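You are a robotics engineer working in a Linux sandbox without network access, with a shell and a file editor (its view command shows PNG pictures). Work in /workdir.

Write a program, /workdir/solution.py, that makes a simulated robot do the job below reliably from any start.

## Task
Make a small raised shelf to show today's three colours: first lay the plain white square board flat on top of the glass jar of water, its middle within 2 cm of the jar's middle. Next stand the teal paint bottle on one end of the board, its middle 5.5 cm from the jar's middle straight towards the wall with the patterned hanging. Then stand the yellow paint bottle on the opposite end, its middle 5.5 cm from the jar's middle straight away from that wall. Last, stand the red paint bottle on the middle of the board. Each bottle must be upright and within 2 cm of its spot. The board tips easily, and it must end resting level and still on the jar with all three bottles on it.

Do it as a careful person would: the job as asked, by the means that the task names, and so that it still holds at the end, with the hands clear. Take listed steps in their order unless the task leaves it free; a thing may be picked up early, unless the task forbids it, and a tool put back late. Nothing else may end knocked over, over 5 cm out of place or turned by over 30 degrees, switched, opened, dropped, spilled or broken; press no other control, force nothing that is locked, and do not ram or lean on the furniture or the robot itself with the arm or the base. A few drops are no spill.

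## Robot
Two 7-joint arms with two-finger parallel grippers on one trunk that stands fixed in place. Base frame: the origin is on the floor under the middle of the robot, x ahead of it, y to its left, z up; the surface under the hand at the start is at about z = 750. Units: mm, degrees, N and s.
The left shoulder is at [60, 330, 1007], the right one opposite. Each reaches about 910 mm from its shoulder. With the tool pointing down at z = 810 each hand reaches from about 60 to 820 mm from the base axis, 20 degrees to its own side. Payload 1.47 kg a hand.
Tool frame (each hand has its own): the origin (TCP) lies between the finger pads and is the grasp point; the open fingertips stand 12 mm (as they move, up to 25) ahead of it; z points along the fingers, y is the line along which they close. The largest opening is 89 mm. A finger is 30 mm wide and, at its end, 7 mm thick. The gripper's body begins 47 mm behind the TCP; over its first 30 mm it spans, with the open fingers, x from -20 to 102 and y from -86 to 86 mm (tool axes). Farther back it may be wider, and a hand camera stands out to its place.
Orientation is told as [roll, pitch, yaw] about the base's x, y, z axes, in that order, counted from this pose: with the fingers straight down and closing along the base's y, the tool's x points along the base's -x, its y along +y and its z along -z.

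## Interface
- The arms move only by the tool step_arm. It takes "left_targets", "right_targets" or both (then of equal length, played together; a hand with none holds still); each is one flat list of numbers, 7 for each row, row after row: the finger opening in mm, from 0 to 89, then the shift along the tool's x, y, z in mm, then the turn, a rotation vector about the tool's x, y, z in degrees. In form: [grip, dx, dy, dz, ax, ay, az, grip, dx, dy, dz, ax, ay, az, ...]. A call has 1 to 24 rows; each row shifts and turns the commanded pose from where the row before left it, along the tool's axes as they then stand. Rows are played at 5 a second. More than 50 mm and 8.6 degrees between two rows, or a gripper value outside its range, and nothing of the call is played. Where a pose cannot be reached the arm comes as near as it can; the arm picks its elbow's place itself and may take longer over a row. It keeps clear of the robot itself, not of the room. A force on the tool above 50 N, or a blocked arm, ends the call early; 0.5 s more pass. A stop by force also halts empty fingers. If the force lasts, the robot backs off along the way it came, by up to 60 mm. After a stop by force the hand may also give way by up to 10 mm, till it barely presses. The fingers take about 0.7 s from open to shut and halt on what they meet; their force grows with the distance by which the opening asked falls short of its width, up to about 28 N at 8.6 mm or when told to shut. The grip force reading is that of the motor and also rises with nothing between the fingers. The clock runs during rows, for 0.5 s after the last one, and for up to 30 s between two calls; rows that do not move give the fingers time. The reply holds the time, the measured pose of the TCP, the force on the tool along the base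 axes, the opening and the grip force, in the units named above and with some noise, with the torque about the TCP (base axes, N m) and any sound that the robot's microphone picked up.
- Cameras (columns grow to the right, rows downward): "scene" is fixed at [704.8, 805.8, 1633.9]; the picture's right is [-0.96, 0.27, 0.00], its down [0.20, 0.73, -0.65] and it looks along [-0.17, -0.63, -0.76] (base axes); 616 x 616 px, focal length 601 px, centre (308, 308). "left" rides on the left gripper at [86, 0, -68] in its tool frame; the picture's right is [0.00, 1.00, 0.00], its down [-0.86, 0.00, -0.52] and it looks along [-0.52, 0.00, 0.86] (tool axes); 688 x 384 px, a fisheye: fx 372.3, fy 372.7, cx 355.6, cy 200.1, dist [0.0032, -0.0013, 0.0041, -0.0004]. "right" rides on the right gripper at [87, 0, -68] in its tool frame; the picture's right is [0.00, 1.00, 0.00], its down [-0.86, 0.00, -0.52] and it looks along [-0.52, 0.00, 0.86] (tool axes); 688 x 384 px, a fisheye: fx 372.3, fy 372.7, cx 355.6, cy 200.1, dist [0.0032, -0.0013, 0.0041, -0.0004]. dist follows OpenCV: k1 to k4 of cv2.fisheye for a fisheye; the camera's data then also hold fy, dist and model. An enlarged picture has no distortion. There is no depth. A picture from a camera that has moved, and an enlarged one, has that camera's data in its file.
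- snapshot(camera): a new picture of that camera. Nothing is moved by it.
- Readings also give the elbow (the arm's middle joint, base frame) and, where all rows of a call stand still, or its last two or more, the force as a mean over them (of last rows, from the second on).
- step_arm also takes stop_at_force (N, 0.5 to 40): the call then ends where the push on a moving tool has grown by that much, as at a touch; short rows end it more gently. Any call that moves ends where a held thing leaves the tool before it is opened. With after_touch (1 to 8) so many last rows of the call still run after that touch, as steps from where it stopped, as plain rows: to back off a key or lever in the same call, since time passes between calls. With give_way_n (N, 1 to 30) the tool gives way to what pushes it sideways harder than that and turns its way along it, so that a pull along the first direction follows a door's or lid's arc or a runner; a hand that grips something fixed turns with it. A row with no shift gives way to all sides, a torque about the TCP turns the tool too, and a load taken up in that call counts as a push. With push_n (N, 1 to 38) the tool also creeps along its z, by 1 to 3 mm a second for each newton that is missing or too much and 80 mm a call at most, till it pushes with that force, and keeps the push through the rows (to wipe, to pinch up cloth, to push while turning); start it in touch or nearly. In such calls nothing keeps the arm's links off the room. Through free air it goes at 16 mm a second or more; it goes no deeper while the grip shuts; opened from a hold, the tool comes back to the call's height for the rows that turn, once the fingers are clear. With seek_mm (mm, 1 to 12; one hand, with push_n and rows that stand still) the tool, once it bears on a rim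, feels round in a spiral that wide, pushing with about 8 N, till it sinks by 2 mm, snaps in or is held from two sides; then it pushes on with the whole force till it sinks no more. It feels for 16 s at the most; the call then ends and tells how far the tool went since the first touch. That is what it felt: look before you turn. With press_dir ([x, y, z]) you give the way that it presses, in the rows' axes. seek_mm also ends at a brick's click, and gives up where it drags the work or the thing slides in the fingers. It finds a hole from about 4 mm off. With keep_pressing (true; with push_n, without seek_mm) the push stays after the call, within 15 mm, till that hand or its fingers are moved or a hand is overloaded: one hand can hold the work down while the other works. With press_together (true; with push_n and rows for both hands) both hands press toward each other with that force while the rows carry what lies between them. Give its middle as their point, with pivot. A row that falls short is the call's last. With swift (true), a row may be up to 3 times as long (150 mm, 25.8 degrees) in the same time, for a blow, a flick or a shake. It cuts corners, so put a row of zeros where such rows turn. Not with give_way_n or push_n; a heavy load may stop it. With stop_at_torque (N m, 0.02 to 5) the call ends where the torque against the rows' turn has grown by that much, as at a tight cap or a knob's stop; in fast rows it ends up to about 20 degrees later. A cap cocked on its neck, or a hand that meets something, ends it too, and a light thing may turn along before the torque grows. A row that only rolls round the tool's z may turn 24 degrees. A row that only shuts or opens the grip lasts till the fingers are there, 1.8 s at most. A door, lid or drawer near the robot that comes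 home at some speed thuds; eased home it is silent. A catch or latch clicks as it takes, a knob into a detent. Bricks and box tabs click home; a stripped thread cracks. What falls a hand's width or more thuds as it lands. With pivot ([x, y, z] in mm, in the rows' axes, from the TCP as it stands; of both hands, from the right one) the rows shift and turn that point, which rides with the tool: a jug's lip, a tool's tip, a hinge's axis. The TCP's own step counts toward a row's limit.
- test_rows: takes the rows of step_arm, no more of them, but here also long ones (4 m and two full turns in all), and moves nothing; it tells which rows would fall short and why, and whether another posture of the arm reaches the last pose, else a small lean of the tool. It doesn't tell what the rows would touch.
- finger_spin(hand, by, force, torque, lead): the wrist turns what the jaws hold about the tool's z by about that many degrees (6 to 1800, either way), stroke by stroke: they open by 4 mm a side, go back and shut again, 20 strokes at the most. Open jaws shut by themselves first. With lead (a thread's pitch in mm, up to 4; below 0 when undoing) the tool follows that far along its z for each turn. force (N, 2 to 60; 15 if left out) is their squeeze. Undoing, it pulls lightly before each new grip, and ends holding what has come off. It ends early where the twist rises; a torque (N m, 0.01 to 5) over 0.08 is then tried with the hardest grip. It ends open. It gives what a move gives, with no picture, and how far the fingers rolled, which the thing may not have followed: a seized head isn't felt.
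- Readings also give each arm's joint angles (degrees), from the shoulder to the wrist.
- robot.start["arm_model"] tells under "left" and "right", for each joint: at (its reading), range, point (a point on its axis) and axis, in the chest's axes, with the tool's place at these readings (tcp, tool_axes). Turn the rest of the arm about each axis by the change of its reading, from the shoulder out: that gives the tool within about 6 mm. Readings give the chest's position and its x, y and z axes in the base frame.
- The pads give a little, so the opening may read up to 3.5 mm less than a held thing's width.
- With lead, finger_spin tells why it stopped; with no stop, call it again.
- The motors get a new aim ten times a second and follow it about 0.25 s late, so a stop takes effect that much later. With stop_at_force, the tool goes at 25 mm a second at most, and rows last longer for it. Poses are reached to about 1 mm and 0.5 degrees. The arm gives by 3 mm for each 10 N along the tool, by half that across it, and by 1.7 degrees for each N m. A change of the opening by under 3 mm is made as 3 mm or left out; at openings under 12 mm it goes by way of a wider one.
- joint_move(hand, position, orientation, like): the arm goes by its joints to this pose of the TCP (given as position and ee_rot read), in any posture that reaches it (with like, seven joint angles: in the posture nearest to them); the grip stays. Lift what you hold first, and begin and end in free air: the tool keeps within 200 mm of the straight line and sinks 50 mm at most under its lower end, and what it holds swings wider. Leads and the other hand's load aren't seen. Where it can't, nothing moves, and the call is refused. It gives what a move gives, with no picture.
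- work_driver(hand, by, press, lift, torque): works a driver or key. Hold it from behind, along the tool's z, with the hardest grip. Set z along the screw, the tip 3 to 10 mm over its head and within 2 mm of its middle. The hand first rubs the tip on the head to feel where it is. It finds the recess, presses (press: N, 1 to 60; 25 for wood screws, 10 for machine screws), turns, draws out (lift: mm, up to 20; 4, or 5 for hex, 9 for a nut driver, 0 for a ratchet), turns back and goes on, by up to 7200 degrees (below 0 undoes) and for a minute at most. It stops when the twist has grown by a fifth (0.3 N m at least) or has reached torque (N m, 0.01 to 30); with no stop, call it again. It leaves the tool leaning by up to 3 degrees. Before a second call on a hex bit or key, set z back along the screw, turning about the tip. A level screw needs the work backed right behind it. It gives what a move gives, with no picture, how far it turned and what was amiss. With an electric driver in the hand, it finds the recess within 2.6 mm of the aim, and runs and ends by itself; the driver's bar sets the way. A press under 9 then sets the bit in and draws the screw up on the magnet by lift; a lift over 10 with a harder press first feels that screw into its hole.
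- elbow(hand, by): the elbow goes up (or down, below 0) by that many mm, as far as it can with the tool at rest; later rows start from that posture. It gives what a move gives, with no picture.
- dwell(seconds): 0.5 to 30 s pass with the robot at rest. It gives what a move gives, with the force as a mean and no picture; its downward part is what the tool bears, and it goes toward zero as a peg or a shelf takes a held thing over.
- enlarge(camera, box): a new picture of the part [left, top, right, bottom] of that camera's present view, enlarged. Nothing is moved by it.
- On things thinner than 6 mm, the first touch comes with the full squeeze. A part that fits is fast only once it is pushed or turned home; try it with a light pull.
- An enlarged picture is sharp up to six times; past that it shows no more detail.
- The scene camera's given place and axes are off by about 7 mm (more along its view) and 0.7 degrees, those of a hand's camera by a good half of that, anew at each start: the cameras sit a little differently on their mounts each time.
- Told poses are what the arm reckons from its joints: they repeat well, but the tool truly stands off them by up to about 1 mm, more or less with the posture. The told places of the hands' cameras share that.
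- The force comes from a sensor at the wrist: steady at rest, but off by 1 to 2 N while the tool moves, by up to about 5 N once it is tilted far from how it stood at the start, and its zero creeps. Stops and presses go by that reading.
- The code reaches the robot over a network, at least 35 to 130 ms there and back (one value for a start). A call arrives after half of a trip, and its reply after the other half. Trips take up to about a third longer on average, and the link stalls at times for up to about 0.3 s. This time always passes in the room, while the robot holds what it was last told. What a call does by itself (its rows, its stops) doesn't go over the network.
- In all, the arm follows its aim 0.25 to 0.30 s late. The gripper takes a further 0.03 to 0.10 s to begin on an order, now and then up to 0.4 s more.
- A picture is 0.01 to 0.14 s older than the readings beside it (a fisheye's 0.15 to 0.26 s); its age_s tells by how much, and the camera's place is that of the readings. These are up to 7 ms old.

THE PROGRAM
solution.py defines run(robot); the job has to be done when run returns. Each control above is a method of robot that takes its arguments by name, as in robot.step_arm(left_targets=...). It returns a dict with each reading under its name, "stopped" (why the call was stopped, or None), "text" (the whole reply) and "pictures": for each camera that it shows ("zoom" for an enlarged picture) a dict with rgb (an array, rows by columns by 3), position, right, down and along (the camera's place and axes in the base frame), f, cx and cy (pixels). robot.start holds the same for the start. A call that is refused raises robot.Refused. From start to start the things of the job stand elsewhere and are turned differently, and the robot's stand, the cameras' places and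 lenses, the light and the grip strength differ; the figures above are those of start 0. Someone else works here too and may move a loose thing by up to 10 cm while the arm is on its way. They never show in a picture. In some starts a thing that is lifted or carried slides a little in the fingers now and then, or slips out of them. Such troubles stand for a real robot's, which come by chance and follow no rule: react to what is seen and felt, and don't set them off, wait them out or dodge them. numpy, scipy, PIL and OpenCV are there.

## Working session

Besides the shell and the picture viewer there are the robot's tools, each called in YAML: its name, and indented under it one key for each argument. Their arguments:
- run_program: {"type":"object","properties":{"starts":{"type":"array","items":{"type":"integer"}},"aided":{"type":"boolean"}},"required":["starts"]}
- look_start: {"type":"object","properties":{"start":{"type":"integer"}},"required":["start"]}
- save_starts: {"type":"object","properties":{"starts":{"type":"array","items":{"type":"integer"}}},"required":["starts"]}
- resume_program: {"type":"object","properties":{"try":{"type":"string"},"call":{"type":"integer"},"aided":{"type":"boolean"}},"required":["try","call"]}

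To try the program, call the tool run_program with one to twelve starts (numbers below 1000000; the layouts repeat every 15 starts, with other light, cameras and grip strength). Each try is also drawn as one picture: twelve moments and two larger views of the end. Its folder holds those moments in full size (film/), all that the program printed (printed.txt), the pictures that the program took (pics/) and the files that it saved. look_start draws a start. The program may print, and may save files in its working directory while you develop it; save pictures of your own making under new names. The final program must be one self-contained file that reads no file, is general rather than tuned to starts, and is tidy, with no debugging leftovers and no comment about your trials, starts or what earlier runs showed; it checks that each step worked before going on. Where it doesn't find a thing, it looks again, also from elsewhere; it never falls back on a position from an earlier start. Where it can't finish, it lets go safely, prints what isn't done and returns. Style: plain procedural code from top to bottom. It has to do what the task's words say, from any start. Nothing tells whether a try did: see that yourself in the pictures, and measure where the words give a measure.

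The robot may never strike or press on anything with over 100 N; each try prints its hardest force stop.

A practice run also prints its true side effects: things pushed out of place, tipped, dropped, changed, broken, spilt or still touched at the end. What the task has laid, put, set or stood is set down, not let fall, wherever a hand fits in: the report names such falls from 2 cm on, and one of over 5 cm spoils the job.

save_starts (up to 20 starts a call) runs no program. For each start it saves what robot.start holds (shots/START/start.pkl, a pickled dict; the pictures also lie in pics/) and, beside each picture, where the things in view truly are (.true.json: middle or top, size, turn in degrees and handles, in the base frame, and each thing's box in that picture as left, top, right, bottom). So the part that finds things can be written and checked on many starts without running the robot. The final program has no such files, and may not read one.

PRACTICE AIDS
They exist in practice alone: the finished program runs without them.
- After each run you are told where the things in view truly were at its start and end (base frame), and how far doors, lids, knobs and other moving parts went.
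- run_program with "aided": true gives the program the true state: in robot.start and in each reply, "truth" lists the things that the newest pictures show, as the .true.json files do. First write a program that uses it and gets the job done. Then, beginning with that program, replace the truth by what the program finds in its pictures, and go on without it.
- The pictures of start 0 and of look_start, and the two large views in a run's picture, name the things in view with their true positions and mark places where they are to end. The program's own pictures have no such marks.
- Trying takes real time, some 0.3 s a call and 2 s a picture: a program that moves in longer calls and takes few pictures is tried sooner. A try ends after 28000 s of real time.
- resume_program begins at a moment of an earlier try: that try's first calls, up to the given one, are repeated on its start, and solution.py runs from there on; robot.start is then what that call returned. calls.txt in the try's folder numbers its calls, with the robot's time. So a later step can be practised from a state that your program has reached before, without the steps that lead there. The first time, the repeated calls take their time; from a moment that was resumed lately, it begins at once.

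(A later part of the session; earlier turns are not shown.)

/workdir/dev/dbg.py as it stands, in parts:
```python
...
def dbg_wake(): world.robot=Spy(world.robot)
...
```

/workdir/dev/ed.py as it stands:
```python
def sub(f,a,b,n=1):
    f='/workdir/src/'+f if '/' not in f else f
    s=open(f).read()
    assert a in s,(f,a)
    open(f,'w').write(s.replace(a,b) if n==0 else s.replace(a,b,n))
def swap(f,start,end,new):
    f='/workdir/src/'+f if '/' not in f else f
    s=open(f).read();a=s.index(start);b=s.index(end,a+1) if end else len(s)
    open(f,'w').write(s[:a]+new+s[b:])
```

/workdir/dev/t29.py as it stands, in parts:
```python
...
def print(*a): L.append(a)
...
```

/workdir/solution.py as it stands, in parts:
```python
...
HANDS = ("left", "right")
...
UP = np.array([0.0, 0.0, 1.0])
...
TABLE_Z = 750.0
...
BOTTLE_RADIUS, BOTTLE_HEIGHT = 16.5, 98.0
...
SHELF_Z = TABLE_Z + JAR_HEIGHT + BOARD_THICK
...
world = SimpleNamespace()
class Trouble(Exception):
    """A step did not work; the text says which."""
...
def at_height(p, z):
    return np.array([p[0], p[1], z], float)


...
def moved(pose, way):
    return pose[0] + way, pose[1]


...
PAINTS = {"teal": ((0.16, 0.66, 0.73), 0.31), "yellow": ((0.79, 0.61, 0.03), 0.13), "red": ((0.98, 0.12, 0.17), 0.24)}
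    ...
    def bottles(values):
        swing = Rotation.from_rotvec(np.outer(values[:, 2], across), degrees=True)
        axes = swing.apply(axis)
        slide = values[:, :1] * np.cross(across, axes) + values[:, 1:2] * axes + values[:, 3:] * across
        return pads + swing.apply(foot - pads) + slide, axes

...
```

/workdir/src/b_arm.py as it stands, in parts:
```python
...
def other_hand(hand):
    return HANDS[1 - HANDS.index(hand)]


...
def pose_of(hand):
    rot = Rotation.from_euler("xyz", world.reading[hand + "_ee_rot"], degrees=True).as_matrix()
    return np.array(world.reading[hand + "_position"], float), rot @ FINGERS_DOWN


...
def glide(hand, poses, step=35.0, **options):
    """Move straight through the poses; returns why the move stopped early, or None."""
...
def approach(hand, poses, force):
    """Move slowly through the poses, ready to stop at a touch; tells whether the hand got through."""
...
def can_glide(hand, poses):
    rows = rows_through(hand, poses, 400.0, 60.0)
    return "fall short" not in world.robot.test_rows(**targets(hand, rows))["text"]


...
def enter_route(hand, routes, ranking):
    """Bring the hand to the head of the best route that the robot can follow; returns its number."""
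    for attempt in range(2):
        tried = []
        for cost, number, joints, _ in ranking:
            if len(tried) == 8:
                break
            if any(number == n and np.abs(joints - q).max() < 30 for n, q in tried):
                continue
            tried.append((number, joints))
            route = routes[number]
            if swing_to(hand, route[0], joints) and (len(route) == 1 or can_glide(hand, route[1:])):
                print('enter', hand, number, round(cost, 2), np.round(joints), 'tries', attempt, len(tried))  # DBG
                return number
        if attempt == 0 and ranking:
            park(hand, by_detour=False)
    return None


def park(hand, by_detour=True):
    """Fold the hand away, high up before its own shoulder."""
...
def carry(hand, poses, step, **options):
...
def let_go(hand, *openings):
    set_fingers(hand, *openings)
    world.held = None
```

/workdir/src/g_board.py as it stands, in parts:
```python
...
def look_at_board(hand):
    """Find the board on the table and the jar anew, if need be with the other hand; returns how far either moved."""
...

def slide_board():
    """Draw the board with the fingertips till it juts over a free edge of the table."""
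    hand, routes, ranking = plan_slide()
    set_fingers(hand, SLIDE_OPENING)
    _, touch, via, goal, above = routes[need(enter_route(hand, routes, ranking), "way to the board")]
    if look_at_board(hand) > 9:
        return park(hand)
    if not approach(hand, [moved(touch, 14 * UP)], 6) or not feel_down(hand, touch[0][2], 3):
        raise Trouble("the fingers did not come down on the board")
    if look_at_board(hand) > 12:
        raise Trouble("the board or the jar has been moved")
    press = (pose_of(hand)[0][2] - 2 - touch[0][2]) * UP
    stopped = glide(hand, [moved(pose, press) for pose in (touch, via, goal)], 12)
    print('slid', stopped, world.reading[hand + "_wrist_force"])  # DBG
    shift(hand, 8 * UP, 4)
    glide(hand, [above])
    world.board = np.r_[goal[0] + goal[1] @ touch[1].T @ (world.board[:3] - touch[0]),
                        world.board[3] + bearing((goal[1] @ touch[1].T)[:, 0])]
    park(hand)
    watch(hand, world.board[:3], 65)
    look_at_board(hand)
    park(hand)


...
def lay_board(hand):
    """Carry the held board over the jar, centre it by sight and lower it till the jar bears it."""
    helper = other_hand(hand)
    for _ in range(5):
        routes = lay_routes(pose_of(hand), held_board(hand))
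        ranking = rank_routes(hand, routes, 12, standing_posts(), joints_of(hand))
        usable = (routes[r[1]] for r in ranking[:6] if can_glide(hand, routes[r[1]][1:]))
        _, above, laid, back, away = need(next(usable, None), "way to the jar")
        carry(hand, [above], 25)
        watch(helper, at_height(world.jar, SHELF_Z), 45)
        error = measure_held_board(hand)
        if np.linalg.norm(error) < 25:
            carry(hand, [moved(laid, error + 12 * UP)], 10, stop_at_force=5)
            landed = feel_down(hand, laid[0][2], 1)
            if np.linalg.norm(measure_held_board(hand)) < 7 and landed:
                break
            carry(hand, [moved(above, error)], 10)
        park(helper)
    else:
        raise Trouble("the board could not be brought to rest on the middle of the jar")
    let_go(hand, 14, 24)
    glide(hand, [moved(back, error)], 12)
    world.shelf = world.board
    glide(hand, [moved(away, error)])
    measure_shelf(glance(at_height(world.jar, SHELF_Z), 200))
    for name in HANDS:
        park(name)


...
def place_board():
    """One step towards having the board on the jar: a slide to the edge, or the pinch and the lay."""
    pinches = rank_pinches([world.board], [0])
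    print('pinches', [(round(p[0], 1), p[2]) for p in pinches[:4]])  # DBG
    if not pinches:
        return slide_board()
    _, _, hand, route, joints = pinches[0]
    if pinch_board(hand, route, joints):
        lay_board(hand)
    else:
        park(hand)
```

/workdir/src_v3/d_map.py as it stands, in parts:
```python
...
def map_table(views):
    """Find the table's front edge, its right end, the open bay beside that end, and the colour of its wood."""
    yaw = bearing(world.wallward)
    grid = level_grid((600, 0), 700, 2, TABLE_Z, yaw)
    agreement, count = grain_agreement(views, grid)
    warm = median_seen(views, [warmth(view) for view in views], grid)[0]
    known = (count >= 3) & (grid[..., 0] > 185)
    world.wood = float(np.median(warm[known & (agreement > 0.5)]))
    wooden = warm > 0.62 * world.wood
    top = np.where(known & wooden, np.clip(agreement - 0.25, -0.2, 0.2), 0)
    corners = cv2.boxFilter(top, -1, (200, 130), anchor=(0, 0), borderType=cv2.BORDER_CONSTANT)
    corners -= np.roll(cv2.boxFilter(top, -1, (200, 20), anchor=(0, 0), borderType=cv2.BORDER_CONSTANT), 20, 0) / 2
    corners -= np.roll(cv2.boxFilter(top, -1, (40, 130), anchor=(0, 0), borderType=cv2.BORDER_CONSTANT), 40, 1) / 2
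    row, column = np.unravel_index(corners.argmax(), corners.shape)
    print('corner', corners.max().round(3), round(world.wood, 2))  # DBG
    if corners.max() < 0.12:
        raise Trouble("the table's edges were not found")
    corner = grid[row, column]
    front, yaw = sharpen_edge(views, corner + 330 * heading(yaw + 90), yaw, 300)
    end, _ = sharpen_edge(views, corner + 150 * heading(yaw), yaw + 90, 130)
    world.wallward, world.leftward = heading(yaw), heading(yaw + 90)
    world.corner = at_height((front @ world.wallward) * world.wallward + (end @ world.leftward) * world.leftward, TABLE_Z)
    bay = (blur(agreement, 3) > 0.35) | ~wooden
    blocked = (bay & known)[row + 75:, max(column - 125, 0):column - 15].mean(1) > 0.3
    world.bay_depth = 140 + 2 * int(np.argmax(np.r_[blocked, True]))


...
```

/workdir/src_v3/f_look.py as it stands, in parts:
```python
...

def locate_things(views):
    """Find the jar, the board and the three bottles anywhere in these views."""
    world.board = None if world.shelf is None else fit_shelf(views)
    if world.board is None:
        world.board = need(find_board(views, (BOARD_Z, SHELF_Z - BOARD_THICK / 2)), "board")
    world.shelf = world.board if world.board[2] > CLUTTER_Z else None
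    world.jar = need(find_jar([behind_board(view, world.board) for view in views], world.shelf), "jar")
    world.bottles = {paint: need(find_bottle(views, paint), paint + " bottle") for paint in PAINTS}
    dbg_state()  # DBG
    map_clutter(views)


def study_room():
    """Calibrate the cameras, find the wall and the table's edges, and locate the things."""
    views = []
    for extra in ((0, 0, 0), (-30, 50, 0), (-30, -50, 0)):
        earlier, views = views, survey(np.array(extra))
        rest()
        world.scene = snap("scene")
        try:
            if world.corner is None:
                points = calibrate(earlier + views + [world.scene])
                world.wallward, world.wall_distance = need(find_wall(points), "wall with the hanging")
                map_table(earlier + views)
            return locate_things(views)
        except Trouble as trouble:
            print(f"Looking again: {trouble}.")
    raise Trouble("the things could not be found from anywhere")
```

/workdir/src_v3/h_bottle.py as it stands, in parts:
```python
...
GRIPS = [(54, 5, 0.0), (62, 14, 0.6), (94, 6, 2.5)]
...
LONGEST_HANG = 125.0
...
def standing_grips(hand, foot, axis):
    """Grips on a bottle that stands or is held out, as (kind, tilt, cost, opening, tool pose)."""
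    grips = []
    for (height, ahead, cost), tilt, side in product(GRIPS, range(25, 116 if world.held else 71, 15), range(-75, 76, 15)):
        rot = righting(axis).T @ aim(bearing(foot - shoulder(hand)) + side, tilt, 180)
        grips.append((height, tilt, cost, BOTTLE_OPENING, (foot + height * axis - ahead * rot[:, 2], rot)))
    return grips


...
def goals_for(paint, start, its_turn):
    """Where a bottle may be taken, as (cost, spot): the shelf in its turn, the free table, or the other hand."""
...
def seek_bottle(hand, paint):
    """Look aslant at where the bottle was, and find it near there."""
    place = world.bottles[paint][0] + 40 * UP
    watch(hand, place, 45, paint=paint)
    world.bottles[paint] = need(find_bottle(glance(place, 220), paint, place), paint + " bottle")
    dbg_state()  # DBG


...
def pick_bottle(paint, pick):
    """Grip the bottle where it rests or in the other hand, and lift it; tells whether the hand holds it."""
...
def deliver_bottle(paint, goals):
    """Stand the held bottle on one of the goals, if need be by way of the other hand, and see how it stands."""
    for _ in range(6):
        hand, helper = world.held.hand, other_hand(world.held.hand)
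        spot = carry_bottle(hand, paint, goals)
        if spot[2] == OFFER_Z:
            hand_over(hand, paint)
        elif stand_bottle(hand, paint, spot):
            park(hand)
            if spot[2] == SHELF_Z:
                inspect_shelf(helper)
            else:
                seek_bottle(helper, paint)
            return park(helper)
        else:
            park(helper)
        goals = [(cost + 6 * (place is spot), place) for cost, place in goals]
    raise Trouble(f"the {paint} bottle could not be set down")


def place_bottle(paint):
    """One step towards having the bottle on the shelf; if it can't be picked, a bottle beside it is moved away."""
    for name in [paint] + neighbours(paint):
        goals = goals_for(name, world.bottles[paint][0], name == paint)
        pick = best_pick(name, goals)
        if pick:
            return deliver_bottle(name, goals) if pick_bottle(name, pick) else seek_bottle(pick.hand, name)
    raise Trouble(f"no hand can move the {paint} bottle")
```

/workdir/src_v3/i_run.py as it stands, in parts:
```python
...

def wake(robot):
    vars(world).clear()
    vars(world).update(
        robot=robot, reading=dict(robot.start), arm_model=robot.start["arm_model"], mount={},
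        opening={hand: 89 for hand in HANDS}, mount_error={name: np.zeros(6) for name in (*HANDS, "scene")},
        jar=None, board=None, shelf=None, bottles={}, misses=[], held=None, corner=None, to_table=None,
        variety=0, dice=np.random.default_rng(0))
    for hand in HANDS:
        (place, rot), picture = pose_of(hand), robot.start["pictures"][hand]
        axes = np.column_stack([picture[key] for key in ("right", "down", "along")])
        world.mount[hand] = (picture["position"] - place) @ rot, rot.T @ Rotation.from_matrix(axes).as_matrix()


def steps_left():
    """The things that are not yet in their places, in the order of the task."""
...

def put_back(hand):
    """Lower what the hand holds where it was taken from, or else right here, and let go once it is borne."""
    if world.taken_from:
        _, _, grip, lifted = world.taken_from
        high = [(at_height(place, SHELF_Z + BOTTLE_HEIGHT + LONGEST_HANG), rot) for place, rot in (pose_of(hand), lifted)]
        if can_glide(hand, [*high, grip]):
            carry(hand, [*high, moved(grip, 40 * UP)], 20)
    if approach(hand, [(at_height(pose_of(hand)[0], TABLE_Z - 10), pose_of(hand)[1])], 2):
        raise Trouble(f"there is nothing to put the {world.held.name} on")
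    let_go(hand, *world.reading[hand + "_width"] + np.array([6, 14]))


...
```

```bash
cd /workdir && python3 - <<'E'
exec(open('/workdir/dev/ed.py').read())
sub('b_arm.py','for cost, number, joints, _ in ranking:\n            if len(tried) == 8','for _, number, joints, _ in ranking:\n            if len(tried) == 8')
sub('b_arm.py',"number, round(cost, 2), np.round(joints)","number, np.round(joints)")
sub('g_board.py','''    stopped = glide(hand, [moved(pose, press) for pose in (touch, via, goal)], 12)
    print('slid', stopped, world''','''    glide(hand, [moved(pose, press) for pose in (touch, via, goal)], 12)
    print('slid', world''')
sub('g_board.py','''    if look_at_board(hand) > 9:
        return park(hand)
''','''    if look_at_board(hand) > 9:
        park(hand)
        return
''')
sub('g_board.py','''    """Draw the board with the fingertips till it juts over a free edge of the table."""''','''    """Draw the board with the fingertips till it juts over a free edge of the table, and see where it ends up."""''')
sub('g_board.py','''        return slide_board()
''','''        slide_board()
        return
''')
sub('f_look.py','''            return locate_things(views)
''','''            locate_things(views)
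            return
''')
sub('h_bottle.py','''            return park(helper)
''','''            park(helper)
            return
''')
sub('h_bottle.py','''        if pick:
            return deliver_bottle(name, goals) if pick_bottle(name, pick) else seek_bottle(pick.hand, name)
    raise Trouble(f"no hand can move the {paint} bottle")
''','''        if pick:
            break
    else:
        raise Trouble(f"no hand can move the {paint} bottle")
    if pick_bottle(name, pick):
        deliver_bottle(name, goals)
    else:
        seek_bottle(pick.hand, name)
''')
sub('h_bottle.py','''    grips = []
    for (height, ahead, cost), tilt, side in product(GRIPS, range(25, 116 if world.held else 71, 15), range(-75, 76, 15)):
''','''    grips, tilts = [], range(25, 116 if world.held else 71, 15)
    for (height, ahead, cost), tilt, side in product(GRIPS, tilts, range(-75, 76, 15)):
''')
sub('d_map.py','''    world.corner = at_height((front @ world.wallward) * world.wallward + (end @ world.leftward) * world.leftward, TABLE_Z)
''','''    world.corner = at_height(front + ((end - front) @ world.leftward) * world.leftward, TABLE_Z)
''')
swap('i_run.py','def put_back(',None,'''def set_aside(hand):
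    """Stand a held bottle on a free place of the table."""
    name = world.held.name.split()[0]
    if name in PAINTS:
        world.bottles.pop(name, None)
        carry(hand, [moved(pose_of(hand), 60 * UP)], 15)
        deliver_bottle(name, goals_for(name, pose_of(hand)[0], False))


def put_back(hand):
    """Lower what the hand holds where it was taken from, or else right here, and let go once it is borne."""
    if world.taken_from:
        _, _, grip, lifted = world.taken_from
        height = SHELF_Z + BOTTLE_HEIGHT + LONGEST_HANG
        high = [(at_height(place, height), rot) for place, rot in (pose_of(hand), lifted)]
        if can_glide(hand, [*high, grip]):
            carry(hand, [*high, moved(grip, 40 * UP)], 20)
    if approach(hand, [(at_height(pose_of(hand)[0], TABLE_Z - 10), pose_of(hand)[1])], 2):
        raise Trouble(f"there is nothing to put the {world.held.name} on")
    let_go(hand, *world.reading[hand + "_width"] + np.array([6, 14]))


def recover():
    """Empty the hands, draw them back and look at everything anew."""
    for set_down in (set_aside, put_back):
        try:
            if world.held:
                park(other_hand(world.held.hand))
                set_down(world.held.hand)
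        except Trouble as trouble:
            print(f"While putting down: {trouble}.")
    if world.held:
        raise Trouble(f"the {world.held.name} can't be let go safely")
    for hand in HANDS:
        place, rot = pose_of(hand)
        if place[2] < SHELF_Z + 130:
            glide(hand, [(place - 60 * rot[:, 2], rot), (at_height(place - 60 * rot[:, 2], SHELF_Z + 180), rot)], 20)
    study_room()


def run(robot):
    wake(robot)
    dbg_wake()  # DBG
    troubles = []
    try:
        study_room()
        for _ in range(24):
            if not steps_left() or len(troubles) == 8:
                break
            step = steps_left()[0]
            print('==', step, world.reading["clock"])  # DBG
            if step == "board" and world.shelf is not None:
                raise Trouble("the board lies off the middle of the jar")
            try:
                if step == "board":
                    place_board()
                else:
                    place_bottle(step)
            except (Trouble, robot.Refused) as trouble:
                print(f"Trying again: {trouble}.")
                world.variety = min(troubles.count(str(trouble)), 2)
                troubles.append(str(trouble))
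                recover()
    except (Trouble, robot.Refused) as trouble:
        print(f"Giving up: {trouble}.")
    print("Not done: " + ", ".join(steps_left()) + "." if steps_left() else "The shelf stands.")
''')
sub('i_run.py','''def wake(robot):
''','''def wake(robot):
    """Start with nothing known of the room, and note how each hand's camera is mounted."""
''')
sub('i_run.py','held=None, corner=None, to_table=None,\n        variety','held=None, taken_from=None,\n        corner=None, to_table=None, variety')
E
./build.sh final; awk 'length>120{print FILENAME": "FNR": "length}' solution.py; grep -n '^# ---\|^ *#' solution.py; sed -n '/^def slide_board/,/^def pinch_board/p' solution.py
```

```text
1803 solution.py
28:# How far from the jar's middle, towards the wall, each thing belongs.
30:# The teal bottle stands alone at first. These few millimetres keep the board well from tipping then.
40:# ---------------------------------------------------------------- geometry
90:# ---------------------------------------------------------------- model of the arms
253:# ---------------------------------------------------------------- moving
417:# ---------------------------------------------------------------- cameras
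624:# ---------------------------------------------------------------- the table
747:# ---------------------------------------------------------------- finding the things
750:# Parts of a bottle: radius, lower end, upper end, and whether it is a solid rather than a band.
1036:# ---------------------------------------------------------------- looking
1141:# ---------------------------------------------------------------- the board
1400:# ---------------------------------------------------------------- the bottles
1403:# Grips on a standing bottle: the height on it, how far ahead of the TCP the pads take it, and a cost.
1405:# Grips on a lying bottle: the height on it, whether the fingers point to the cap or to the foot, and a cost.
1407:# A bottle that has slid to the very fingertips hangs this far below the TCP.
1409:# The height of a bottle's foot while it passes from hand to hand.
1712:# ---------------------------------------------------------------- the job
def slide_board():
    """Draw the board with the fingertips till it juts over a free edge of the table, and see where it ends up."""
    hand, routes, ranking = plan_slide()
    set_fingers(hand, SLIDE_OPENING)
    _, touch, via, goal, above = routes[need(enter_route(hand, routes, ranking), "way to the board")]
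    if look_at_board(hand) > 9:
        park(hand)
        return
    if not approach(hand, [moved(touch, 14 * UP)], 6) or not feel_down(hand, touch[0][2], 3):
        raise Trouble("the fingers did not come down on the board")
    if look_at_board(hand) > 12:
        raise Trouble("the board or the jar has been moved")
    press = (pose_of(hand)[0][2] - 2 - touch[0][2]) * UP
    glide(hand, [moved(pose, press) for pose in (touch, via, goal)], 12)
    shift(hand, 8 * UP, 4)
    glide(hand, [above])
    world.board = np.r_[goal[0] + goal[1] @ touch[1].T @ (world.board[:3] - touch[0]),
                        world.board[3] + bearing((goal[1] @ touch[1].T)[:, 0])]
    park(hand)
    watch(hand, world.board[:3], 65)
    look_at_board(hand)
    park(hand)


def pinch_board(hand, route, joints):
```

```bash
cd /workdir && rm -rf src_v4 && cp -r src src_v4 && cp solution.py dev/final_v4.py && md5sum solution.py
```

```text
82841adcc7e4cb7849b14f98bf908c34  solution.py
```

run_program:
  starts: [1205,2318,3429,4540,5654,6765,7876,8987]

```text
start 1205: the program ran to its end; ended at 361 s after 197 calls; force stops 0; side effects: none; picture: runs/017_start1205/film.png
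truly, at the start (base frame, mm): practice canvas board middle [428.0, 342.0, 752.0], turned 38.0 degrees; rinse jar middle [600.0, 83.0, 796.0], turned -90.0 degrees; teal paint bottle middle [837.0, -329.0, 793.0], turned -172.0 degrees; yellow paint bottle middle [869.0, -392.0, 793.0], turned -133.0 degrees; red paint bottle middle [765.0, -393.0, 793.0], turned 156.0 degrees; butterfly painting middle [687.0, -253.0, 758.0], turned -90.0 degrees; red paint flip lid middle [765.0, -392.0, 845.0], turned to -0.0 degrees (shut 0.0, open 150.0); red paint bottle cap middle [765.0, -393.0, 832.0], turned 156.0 degrees; orange-tipped pen middle [735.0, -409.0, 755.0], turned 164.0 degrees; wheel head middle [635.0, 320.0, 789.0], turned to -0.0 degrees (shut 0.0, open 360.0); teal paint flip lid middle [837.0, -329.0, 845.0], turned to -0.0 degrees (shut 0.0, open 150.0); teal paint bottle cap middle [837.0, -329.0, 832.0], turned -172.0 degrees; banding wheel middle [635.0, 320.0, 765.0], turned -90.0 degrees; long dotting tool middle [739.0, -111.0, 764.0], turned -83.0 degrees; blue-tipped pen middle [807.0, -194.0, 755.0], turned 105.0 degrees; blue-tipped pen cap middle [820.0, -247.0, 755.0], turned 105.0 degrees
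truly, at the end (base frame, mm): practice canvas board middle [595.0, 84.0, 844.0], turned 18.0 degrees; rinse jar middle [600.0, 83.0, 796.0], turned -90.0 degrees; teal paint bottle middle [649.0, 86.0, 889.0], turned -157.0 degrees; yellow paint bottle middle [544.0, 86.0, 889.0], turned -89.0 degrees; red paint bottle middle [596.0, 89.0, 889.0], turned -144.0 degrees; half-done ring painting middle [430.0, 510.0, 752.0], turned -90.0 degrees; yellow paint flip lid middle [544.0, 85.0, 942.0], turned to -0.0 degrees (shut 0.0, open 150.0); yellow paint bottle cap middle [544.0, 86.0, 929.0], turned -89.0 degrees; wheel head middle [635.0, 320.0, 789.0], turned to -0.0 degrees (shut 0.0, open 360.0); red paint flip lid middle [596.0, 89.0, 942.0], turned to -0.0 degrees (shut 0.0, open 150.0); red paint bottle cap middle [596.0, 89.0, 929.0], turned -144.0 degrees; banding wheel middle [635.0, 320.0, 765.0], turned -90.0 degrees
truly, parts that move: red paint flip lid turns from 0 (shut) to 150 (open) degrees: -0 at the start, -0 to 0.3 on the way, -0 at the end; wheel head turns from 0 (shut) to 360 (open) degrees: -0 at the start, -0 to -0 on the way, -0 at the end; teal paint flip lid turns from 0 (shut) to 150 (open) degrees: -0 at the start, -0 to -0 on the way, -0 at the end; gesso pump slides from 0 (shut) to 13 (open) mm: -0 at the start, -0 to -0 on the way, -0 at the end; yellow paint flip lid turns from 0 (shut) to 150 (open) degrees: -0 at the start, -0 to -0 on the way, -0 at the end
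The shelf stands.

start 2318: the program ran to its end; ended at 368 s after 200 calls; force stops 0; side effects: none; picture: runs/017_start2318/film.png
truly, at the start (base frame, mm): practice canvas board middle [323.0, 304.0, 752.0], turned 5.0 degrees; rinse jar middle [521.0, -10.0, 796.0], turned -90.0 degrees; teal paint bottle middle [837.0, -329.0, 793.0], turned -172.0 degrees; yellow paint bottle middle [869.0, -392.0, 793.0], turned -133.0 degrees; red paint bottle middle [765.0, -393.0, 793.0], turned 156.0 degrees; butterfly painting middle [687.0, -253.0, 758.0], turned -90.0 degrees; long dotting tool middle [739.0, -111.0, 764.0], turned -83.0 degrees; red paint flip lid middle [765.0, -392.0, 845.0], turned to -0.0 degrees (shut 0.0, open 150.0); red paint bottle cap middle [765.0, -393.0, 832.0], turned 156.0 degrees; wheel head middle [635.0, 320.0, 789.0], turned to -0.0 degrees (shut 0.0, open 360.0)
truly, at the end (base frame, mm): practice canvas board middle [516.0, -11.0, 844.0], turned 5.0 degrees; rinse jar middle [521.0, -10.0, 796.0], turned -90.0 degrees; teal paint bottle middle [569.0, -10.0, 889.0], turned 121.0 degrees; yellow paint bottle middle [465.0, -8.0, 889.0], turned -155.0 degrees; red paint bottle middle [518.0, -8.0, 889.0], turned -130.0 degrees; half-done ring painting middle [430.0, 510.0, 752.0], turned -90.0 degrees; wheel head middle [635.0, 320.0, 789.0], turned to -0.0 degrees (shut 0.0, open 360.0); banding wheel middle [635.0, 320.0, 765.0], turned -90.0 degrees
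truly, parts that move: red paint flip lid turns from 0 (shut) to 150 (open) degrees: -0 at the start, -0 to -0 on the way, -0 at the end; wheel head turns from 0 (shut) to 360 (open) degrees: -0 at the start, -0 to -0 on the way, -0 at the end; gesso pump slides from 0 (shut) to 13 (open) mm: -0 at the start, -0 to -0 on the way, -0 at the end; teal paint flip lid turns from 0 (shut) to 150 (open) degrees: -0 at the start, -0 to -0 on the way, -0 at the end; yellow paint flip lid turns from 0 (shut) to 150 (open) degrees: -0 at the start, -0 to -0 on the way, -0 at the end
The shelf stands.

start 3429: the program ran to its end; ended at 357 s after 198 calls; force stops 0; side effects: none; picture: runs/017_start3429/film.png
truly, at the start (base frame, mm): practice canvas board middle [449.0, 244.0, 752.0], turned 147.0 degrees; rinse jar middle [312.0, -159.0, 796.0], turned -90.0 degrees; teal paint bottle middle [837.0, -329.0, 793.0], turned -172.0 degrees; yellow paint bottle middle [869.0, -392.0, 793.0], turned -133.0 degrees; red paint bottle middle [765.0, -393.0, 793.0], turned 156.0 degrees; butterfly painting middle [687.0, -253.0, 758.0], turned -90.0 degrees
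truly, at the end (base frame, mm): practice canvas board middle [306.0, -158.0, 844.0], turned -137.0 degrees; rinse jar middle [312.0, -159.0, 796.0], turned -90.0 degrees; teal paint bottle middle [358.0, -159.0, 889.0], turned 92.0 degrees; yellow paint bottle middle [255.0, -157.0, 889.0], turned -170.0 degrees; red paint bottle middle [308.0, -159.0, 889.0], turned -147.0 degrees; teal paint flip lid middle [358.0, -158.0, 942.0], turned to -0.0 degrees (shut 0.0, open 150.0); red paint flip lid middle [308.0, -159.0, 942.0], turned to -0.0 degrees (shut 0.0, open 150.0); teal paint bottle cap middle [358.0, -159.0, 929.0], turned 92.0 degrees; red paint bottle cap middle [308.0, -159.0, 929.0], turned -147.0 degrees; yellow paint flip lid middle [254.0, -156.0, 942.0], turned to -0.0 degrees (shut 0.0, open 150.0); yellow paint bottle cap middle [255.0, -157.0, 929.0], turned -170.0 degrees; half-done ring painting middle [430.0, 510.0, 752.0], turned -90.0 degrees; wheel head middle [635.0, 320.0, 789.0], turned to -0.0 degrees (shut 0.0, open 360.0); banding wheel middle [635.0, 320.0, 765.0], turned -90.0 degrees
truly, parts that move: wheel head turns from 0 (shut) to 360 (open) degrees: -0 at the start, -0 to -0 on the way, -0 at the end; gesso pump slides from 0 (shut) to 13 (open) mm: -0 at the start, -0 to -0 on the way, -0 at the end; red paint flip lid turns from 0 (shut) to 150 (open) degrees: -0 at the start, -0 to -0 on the way, -0 at the end; teal paint flip lid turns from 0 (shut) to 150 (open) degrees: -0 at the start, -0 to -0 on the way, -0 at the end; yellow paint flip lid turns from 0 (shut) to 150 (open) degrees: -0 at the start, -0 to -0 on the way, -0 at the end
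The shelf stands.

start 4540: the program ran to its end; ended at 360 s after 195 calls; force stops 0; side effects: none; picture: runs/017_start4540/film.png
truly, at the start (base frame, mm): practice canvas board middle [317.0, 215.0, 752.0], turned -178.0 degrees; rinse jar middle [599.0, 120.0, 796.0], turned -90.0 degrees; teal paint bottle middle [837.0, -229.0, 793.0], turned -172.0 degrees; yellow paint bottle middle [869.0, -292.0, 793.0], turned -133.0 degrees; red paint bottle middle [765.0, -293.0, 793.0], turned 156.0 degrees; wheel head middle [635.0, 420.0, 789.0], turned to -0.0 degrees (shut 0.0, open 360.0); banding wheel middle [635.0, 420.0, 765.0], turned -90.0 degrees
truly, at the end (base frame, mm): practice canvas board middle [598.0, 122.0, 844.0], turned 144.0 degrees; rinse jar middle [599.0, 120.0, 796.0], turned -90.0 degrees; teal paint bottle middle [649.0, 123.0, 889.0], turned -172.0 degrees; yellow paint bottle middle [543.0, 123.0, 889.0], turned -89.0 degrees; red paint bottle middle [595.0, 124.0, 889.0], turned -160.0 degrees; yellow paint flip lid middle [543.0, 123.0, 942.0], turned to -0.0 degrees (shut 0.0, open 150.0); yellow paint bottle cap middle [543.0, 123.0, 929.0], turned -89.0 degrees; half-done ring painting middle [430.0, 610.0, 752.0], turned -90.0 degrees; red paint flip lid middle [595.0, 124.0, 942.0], turned to -0.0 degrees (shut 0.0, open 150.0); wheel head middle [635.0, 420.0, 789.0], turned to -0.0 degrees (shut 0.0, open 360.0); red paint bottle cap middle [595.0, 124.0, 929.0], turned -160.0 degrees; banding wheel middle [635.0, 420.0, 765.0], turned -90.0 degrees; teal paint flip lid middle [648.0, 123.0, 942.0], turned to -0.0 degrees (shut 0.0, open 150.0); teal paint bottle cap middle [649.0,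 123.0, 929.0], turned -172.0 degrees
truly, parts that move: wheel head turns from 0 (shut) to 360 (open) degrees: -0 at the start, -0 to -0 on the way, -0 at the end; red paint flip lid turns from 0 (shut) to 150 (open) degrees: -0 at the start, -0 to -0 on the way, -0 at the end; teal paint flip lid turns from 0 (shut) to 150 (open) degrees: -0 at the start, -0 to -0 on the way, -0 at the end; yellow paint flip lid turns from 0 (shut) to 150 (open) degrees: -0 at the start, -0 to -0 on the way, -0 at the end
The shelf stands.

start 5654: the program ran to its end; ended at 515 s after 282 calls; force stops 0; side effects: none; picture: runs/017_start5654/film.png
truly, at the start (base frame, mm): practice canvas board middle [367.0, 276.0, 752.0], turned -14.0 degrees; rinse jar middle [414.0, 110.0, 796.0], turned -90.0 degrees; teal paint bottle middle [787.0, -379.0, 793.0], turned -172.0 degrees; yellow paint bottle middle [819.0, -442.0, 793.0], turned -133.0 degrees; red paint bottle middle [715.0, -443.0, 793.0], turned 156.0 degrees; butterfly painting middle [637.0, -303.0, 758.0], turned -90.0 degrees; red paint flip lid middle [715.0, -442.0, 845.0], turned to -0.0 degrees (shut 0.0, open 150.0); red paint bottle cap middle [715.0, -443.0, 832.0], turned 156.0 degrees; teal paint flip lid middle [787.0, -379.0, 845.0], turned to -0.0 degrees (shut 0.0, open 150.0); teal paint bottle cap middle [787.0, -379.0, 832.0], turned -172.0 degrees; wheel head middle [585.0, 270.0, 789.0], turned to -0.0 degrees (shut 0.0, open 360.0); long dotting tool middle [689.0, -161.0, 764.0], turned -83.0 degrees; orange-tipped pen middle [685.0, -459.0, 755.0], turned 164.0 degrees; blue-tipped pen middle [757.0, -244.0, 755.0], turned 105.0 degrees; blue-tipped pen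 cap middle [770.0, -297.0, 755.0], turned 105.0 degrees; banding wheel middle [585.0, 270.0, 765.0], turned -90.0 degrees
truly, at the end (base frame, mm): practice canvas board middle [411.0, 110.0, 844.0], turned -11.0 degrees; rinse jar middle [414.0, 110.0, 796.0], turned -90.0 degrees; teal paint bottle middle [461.0, 109.0, 889.0], turned -123.0 degrees; yellow paint bottle middle [363.0, 111.0, 889.0], turned -97.0 degrees; red paint bottle middle [411.0, 110.0, 889.0], turned -160.0 degrees; half-done ring painting middle [380.0, 460.0, 752.0], turned -90.0 degrees; yellow paint flip lid middle [363.0, 111.0, 942.0], turned to -0.0 degrees (shut 0.0, open 150.0); yellow paint bottle cap middle [363.0, 111.0, 929.0], turned -97.0 degrees; red paint flip lid middle [411.0, 111.0, 942.0], turned to -0.0 degrees (shut 0.0, open 150.0); red paint bottle cap middle [411.0, 110.0, 929.0], turned -160.0 degrees; teal paint flip lid middle [461.0, 109.0, 942.0], turned to -0.0 degrees (shut 0.0, open 150.0); teal paint bottle cap middle [461.0, 109.0, 929.0], turned -123.0 degrees; wheel head middle [585.0, 270.0, 789.0], turned to -0.0 degrees (shut 0.0, open 360.0); gesso pump middle [709.0, 585.0, 923.0], slid to -0.0 (shut 0.0, open 13.0); banding wheel middle [585.0, 270.0, 765.0], turned -90.0 degrees
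truly, parts that move: red paint flip lid turns from 0 (shut) to 150 (open) degrees: -0 at the start, -0 to -0 on the way, -0 at the end; teal paint flip lid turns from 0 (shut) to 150 (open) degrees: -0 at the start, -0 to -0 on the way, -0 at the end; wheel head turns from 0 (shut) to 360 (open) degrees: -0 at the start, -0 to -0 on the way, -0 at the end; yellow paint flip lid turns from 0 (shut) to 150 (open) degrees: -0 at the start, -0 to -0 on the way, -0 at the end; gesso pump slides from 0 (shut) to 13 (open) mm: -0 at the start, -0 to -0 on the way, -0 at the end
Trying again: the yellow bottle slipped out of the fingers.
The shelf stands.

start 6765: the program ran to its end; ended at 366 s after 195 calls; force stops 0; side effects: none; picture: runs/017_start6765/film.png
truly, at the start (base frame, mm): practice canvas board middle [873.0, 203.0, 752.0], turned -141.0 degrees; rinse jar middle [802.0, 31.0, 796.0], turned -135.0 degrees; teal paint bottle middle [784.0, -330.0, 793.0], turned 143.0 degrees; yellow paint bottle middle [762.0, -397.0, 793.0], turned -178.0 degrees; red paint bottle middle [688.0, -324.0, 793.0], turned 111.0 degrees; red paint flip lid middle [688.0, -323.0, 845.0], turned to -0.0 degrees (shut 0.0, open 150.0); red paint bottle cap middle [688.0, -324.0, 832.0], turned 111.0 degrees; orange-tipped pen middle [655.0, -314.0, 755.0], turned 119.0 degrees; rose window painting middle [591.0, -424.0, 758.0], turned -138.0 degrees; orange-tipped pen cap middle [683.0, -361.0, 755.0], turned 119.0 degrees; butterfly painting middle [732.0, -170.0, 758.0], turned -135.0 degrees; teal paint flip lid middle [784.0, -329.0, 845.0], turned to -0.0 degrees (shut 0.0, open 150.0)
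truly, at the end (base frame, mm): practice canvas board middle [798.0, 32.0, 844.0], turned -178.0 degrees; rinse jar middle [802.0, 31.0, 796.0], turned -135.0 degrees; teal paint bottle middle [837.0, -5.0, 889.0], turned -156.0 degrees; yellow paint bottle middle [763.0, 69.0, 889.0], turned 137.0 degrees; red paint bottle middle [798.0, 31.0, 889.0], turned 140.0 degrees; rubber stamp middle [439.0, -693.0, 913.0], turned -125.0 degrees; mount-board title card middle [336.0, -760.0, 881.0], turned -139.0 degrees; rose window painting middle [591.0, -424.0, 758.0], turned -138.0 degrees
truly, parts that move: red paint flip lid turns from 0 (shut) to 150 (open) degrees: -0 at the start, -0 to 0.2 on the way, -0 at the end; teal paint flip lid turns from 0 (shut) to 150 (open) degrees: -0 at the start, -0 to -0 on the way, -0 at the end; yellow paint flip lid turns from 0 (shut) to 150 (open) degrees: -0 at the start, -0 to -0 on the way, -0 at the end; tool drawer slides from 0 (shut) to 300 (open) mm: 0 at the start, 0 to 0 on the way, 0 at the end; wheel head turns from 0 (shut) to 360 (open) degrees: -0 at the start, -0 to -0 on the way, -0 at the end
The shelf stands.

start 7876: the program ran to its end; ended at 374 s after 195 calls; force stops 0; side effects: none; picture: runs/017_start7876/film.png
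truly, at the start (base frame, mm): practice canvas board middle [798.0, 200.0, 752.0], turned -167.0 degrees; rinse jar middle [638.0, 103.0, 796.0], turned -135.0 degrees; teal paint bottle middle [819.0, -294.0, 793.0], turned 143.0 degrees; yellow paint bottle middle [798.0, -361.0, 793.0], turned -178.0 degrees; red paint bottle middle [723.0, -288.0, 793.0], turned 111.0 degrees; red paint flip lid middle [724.0, -288.0, 845.0], turned to -0.0 degrees (shut 0.0, open 150.0); red paint bottle cap middle [723.0, -288.0, 832.0], turned 111.0 degrees; rose window painting middle [627.0, -388.0, 758.0], turned -138.0 degrees; orange-tipped pen middle [690.0, -278.0, 755.0], turned 119.0 degrees; orange-tipped pen cap middle [719.0, -326.0, 755.0], turned 119.0 degrees
truly, at the end (base frame, mm): practice canvas board middle [636.0, 103.0, 844.0], turned -168.0 degrees; rinse jar middle [638.0, 103.0, 796.0], turned -135.0 degrees; teal paint bottle middle [673.0, 65.0, 889.0], turned -112.0 degrees; yellow paint bottle middle [600.0, 141.0, 889.0], turned 138.0 degrees; red paint bottle middle [635.0, 102.0, 889.0], turned -160.0 degrees; rubber stamp middle [474.0, -658.0, 913.0], turned -125.0 degrees; mount-board title card middle [371.0, -725.0, 881.0], turned -139.0 degrees; yellow paint flip lid middle [600.0, 141.0, 942.0], turned to -0.0 degrees (shut 0.0, open 150.0); yellow paint bottle cap middle [600.0, 141.0, 929.0], turned 138.0 degrees; ink pad lid middle [463.0, -788.0, 894.0], turned to -0.0 degrees (shut 0.0, open 175.0); rose window painting middle [627.0, -388.0, 758.0], turned -138.0 degrees; ink pad middle [463.0, -788.0, 886.0], turned -135.0 degrees
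truly, parts that move: red paint flip lid turns from 0 (shut) to 150 (open) degrees: -0 at the start, -0 to -0 on the way, -0 at the end; ink pad lid turns from 0 (shut) to 175 (open) degrees: -0 at the start, -0 to -0 on the way, -0 at the end; teal paint flip lid turns from 0 (shut) to 150 (open) degrees: -0 at the start, -0 to -0 on the way, -0 at the end; yellow paint flip lid turns from 0 (shut) to 150 (open) degrees: -0 at the start, -0 to -0 on the way, -0 at the end; tool drawer slides from 0 (shut) to 300 (open) mm: 0 at the start, 0 to 0 on the way, 0 at the end; wheel head turns from 0 (shut) to 360 (open) degrees: -0 at the start, -0 to -0 on the way, -0 at the end
The shelf stands.

start 8987: the program ran to its end; ended at 382 s after 205 calls; force stops 0; side effects: none; picture: runs/017_start8987/film.png
truly, at the start (base frame, mm): practice canvas board middle [740.0, 192.0, 752.0], turned 57.0 degrees; rinse jar middle [557.0, 139.0, 796.0], turned -135.0 degrees; teal paint bottle middle [784.0, -330.0, 793.0], turned 143.0 degrees; yellow paint bottle middle [762.0, -397.0, 793.0], turned -178.0 degrees; red paint bottle middle [688.0, -324.0, 793.0], turned 111.0 degrees; red paint flip lid middle [688.0, -323.0, 845.0], turned to -0.0 degrees (shut 0.0, open 150.0); red paint bottle cap middle [688.0, -324.0, 832.0], turned 111.0 degrees; orange-tipped pen middle [655.0, -314.0, 755.0], turned 119.0 degrees; rose window painting middle [591.0, -424.0, 758.0], turned -138.0 degrees; orange-tipped pen cap middle [683.0, -361.0, 755.0], turned 119.0 degrees; butterfly painting middle [732.0, -170.0, 758.0], turned -135.0 degrees; teal paint flip lid middle [784.0, -329.0, 845.0], turned to -0.0 degrees (shut 0.0, open 150.0);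 yellow paint flip lid middle [762.0, -396.0, 845.0], turned to -0.0 degrees (shut 0.0, open 150.0); teal paint bottle cap middle [784.0, -330.0, 832.0], turned 143.0 degrees; yellow paint bottle cap middle [762.0, -397.0, 832.0], turned -178.0 degrees
truly, at the end (base frame, mm): practice canvas board middle [552.0, 140.0, 844.0], turned 68.0 degrees; rinse jar middle [557.0, 139.0, 796.0], turned -135.0 degrees; teal paint bottle middle [590.0, 101.0, 889.0], turned -83.0 degrees; yellow paint bottle middle [521.0, 179.0, 889.0], turned 137.0 degrees; red paint bottle middle [552.0, 142.0, 889.0], turned -160.0 degrees; yellow paint flip lid middle [521.0, 179.0, 942.0], turned to -0.0 degrees (shut 0.0, open 150.0); yellow paint bottle cap middle [521.0, 179.0, 929.0], turned 137.0 degrees; rubber stamp middle [439.0, -693.0, 913.0], turned -125.0 degrees; red paint flip lid middle [551.0, 143.0, 942.0], turned to -0.0 degrees (shut 0.0, open 150.0); red paint bottle cap middle [552.0, 142.0, 929.0], turned -160.0 degrees; mount-board title card middle [336.0, -760.0, 881.0], turned -139.0 degrees; rose window painting middle [591.0, -424.0, 758.0], turned -138.0 degrees; teal paint flip lid middle [590.0, 101.0, 942.0], turned to -0.0 degrees (shut 0.0, open 150.0); teal paint bottle cap middle [590.0, 101.0, 929.0], turned -83.0 degrees
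truly, parts that move: red paint flip lid turns from 0 (shut) to 150 (open) degrees: -0 at the start, -0 to -0 on the way, -0 at the end; teal paint flip lid turns from 0 (shut) to 150 (open) degrees: -0 at the start, -0 to -0 on the way, -0 at the end; yellow paint flip lid turns from 0 (shut) to 150 (open) degrees: -0 at the start, -0 to -0 on the way, -0 at the end; tool drawer slides from 0 (shut) to 300 (open) mm: 0 at the start, 0 to 0 on the way, 0 at the end; wheel head turns from 0 (shut) to 360 (open) degrees: -0 at the start, -0 to -0 on the way, -0 at the end
The shelf stands.
```

```bash
cd /workdir && md5sum solution.py dev/final_v4.py && ls runs | tail -10 && python3 -c "print([s%15 for s in (10098,11209,12321,13432,14546,15657,16768)])"
```

```text
82841adcc7e4cb7849b14f98bf908c34  solution.py
82841adcc7e4cb7849b14f98bf908c34  dev/final_v4.py
016_start68
016_start72
017_start1205
017_start2318
017_start3429
017_start4540
017_start5654
017_start6765
017_start7876
017_start8987
[3, 4, 6, 7, 11, 12, 13]
```

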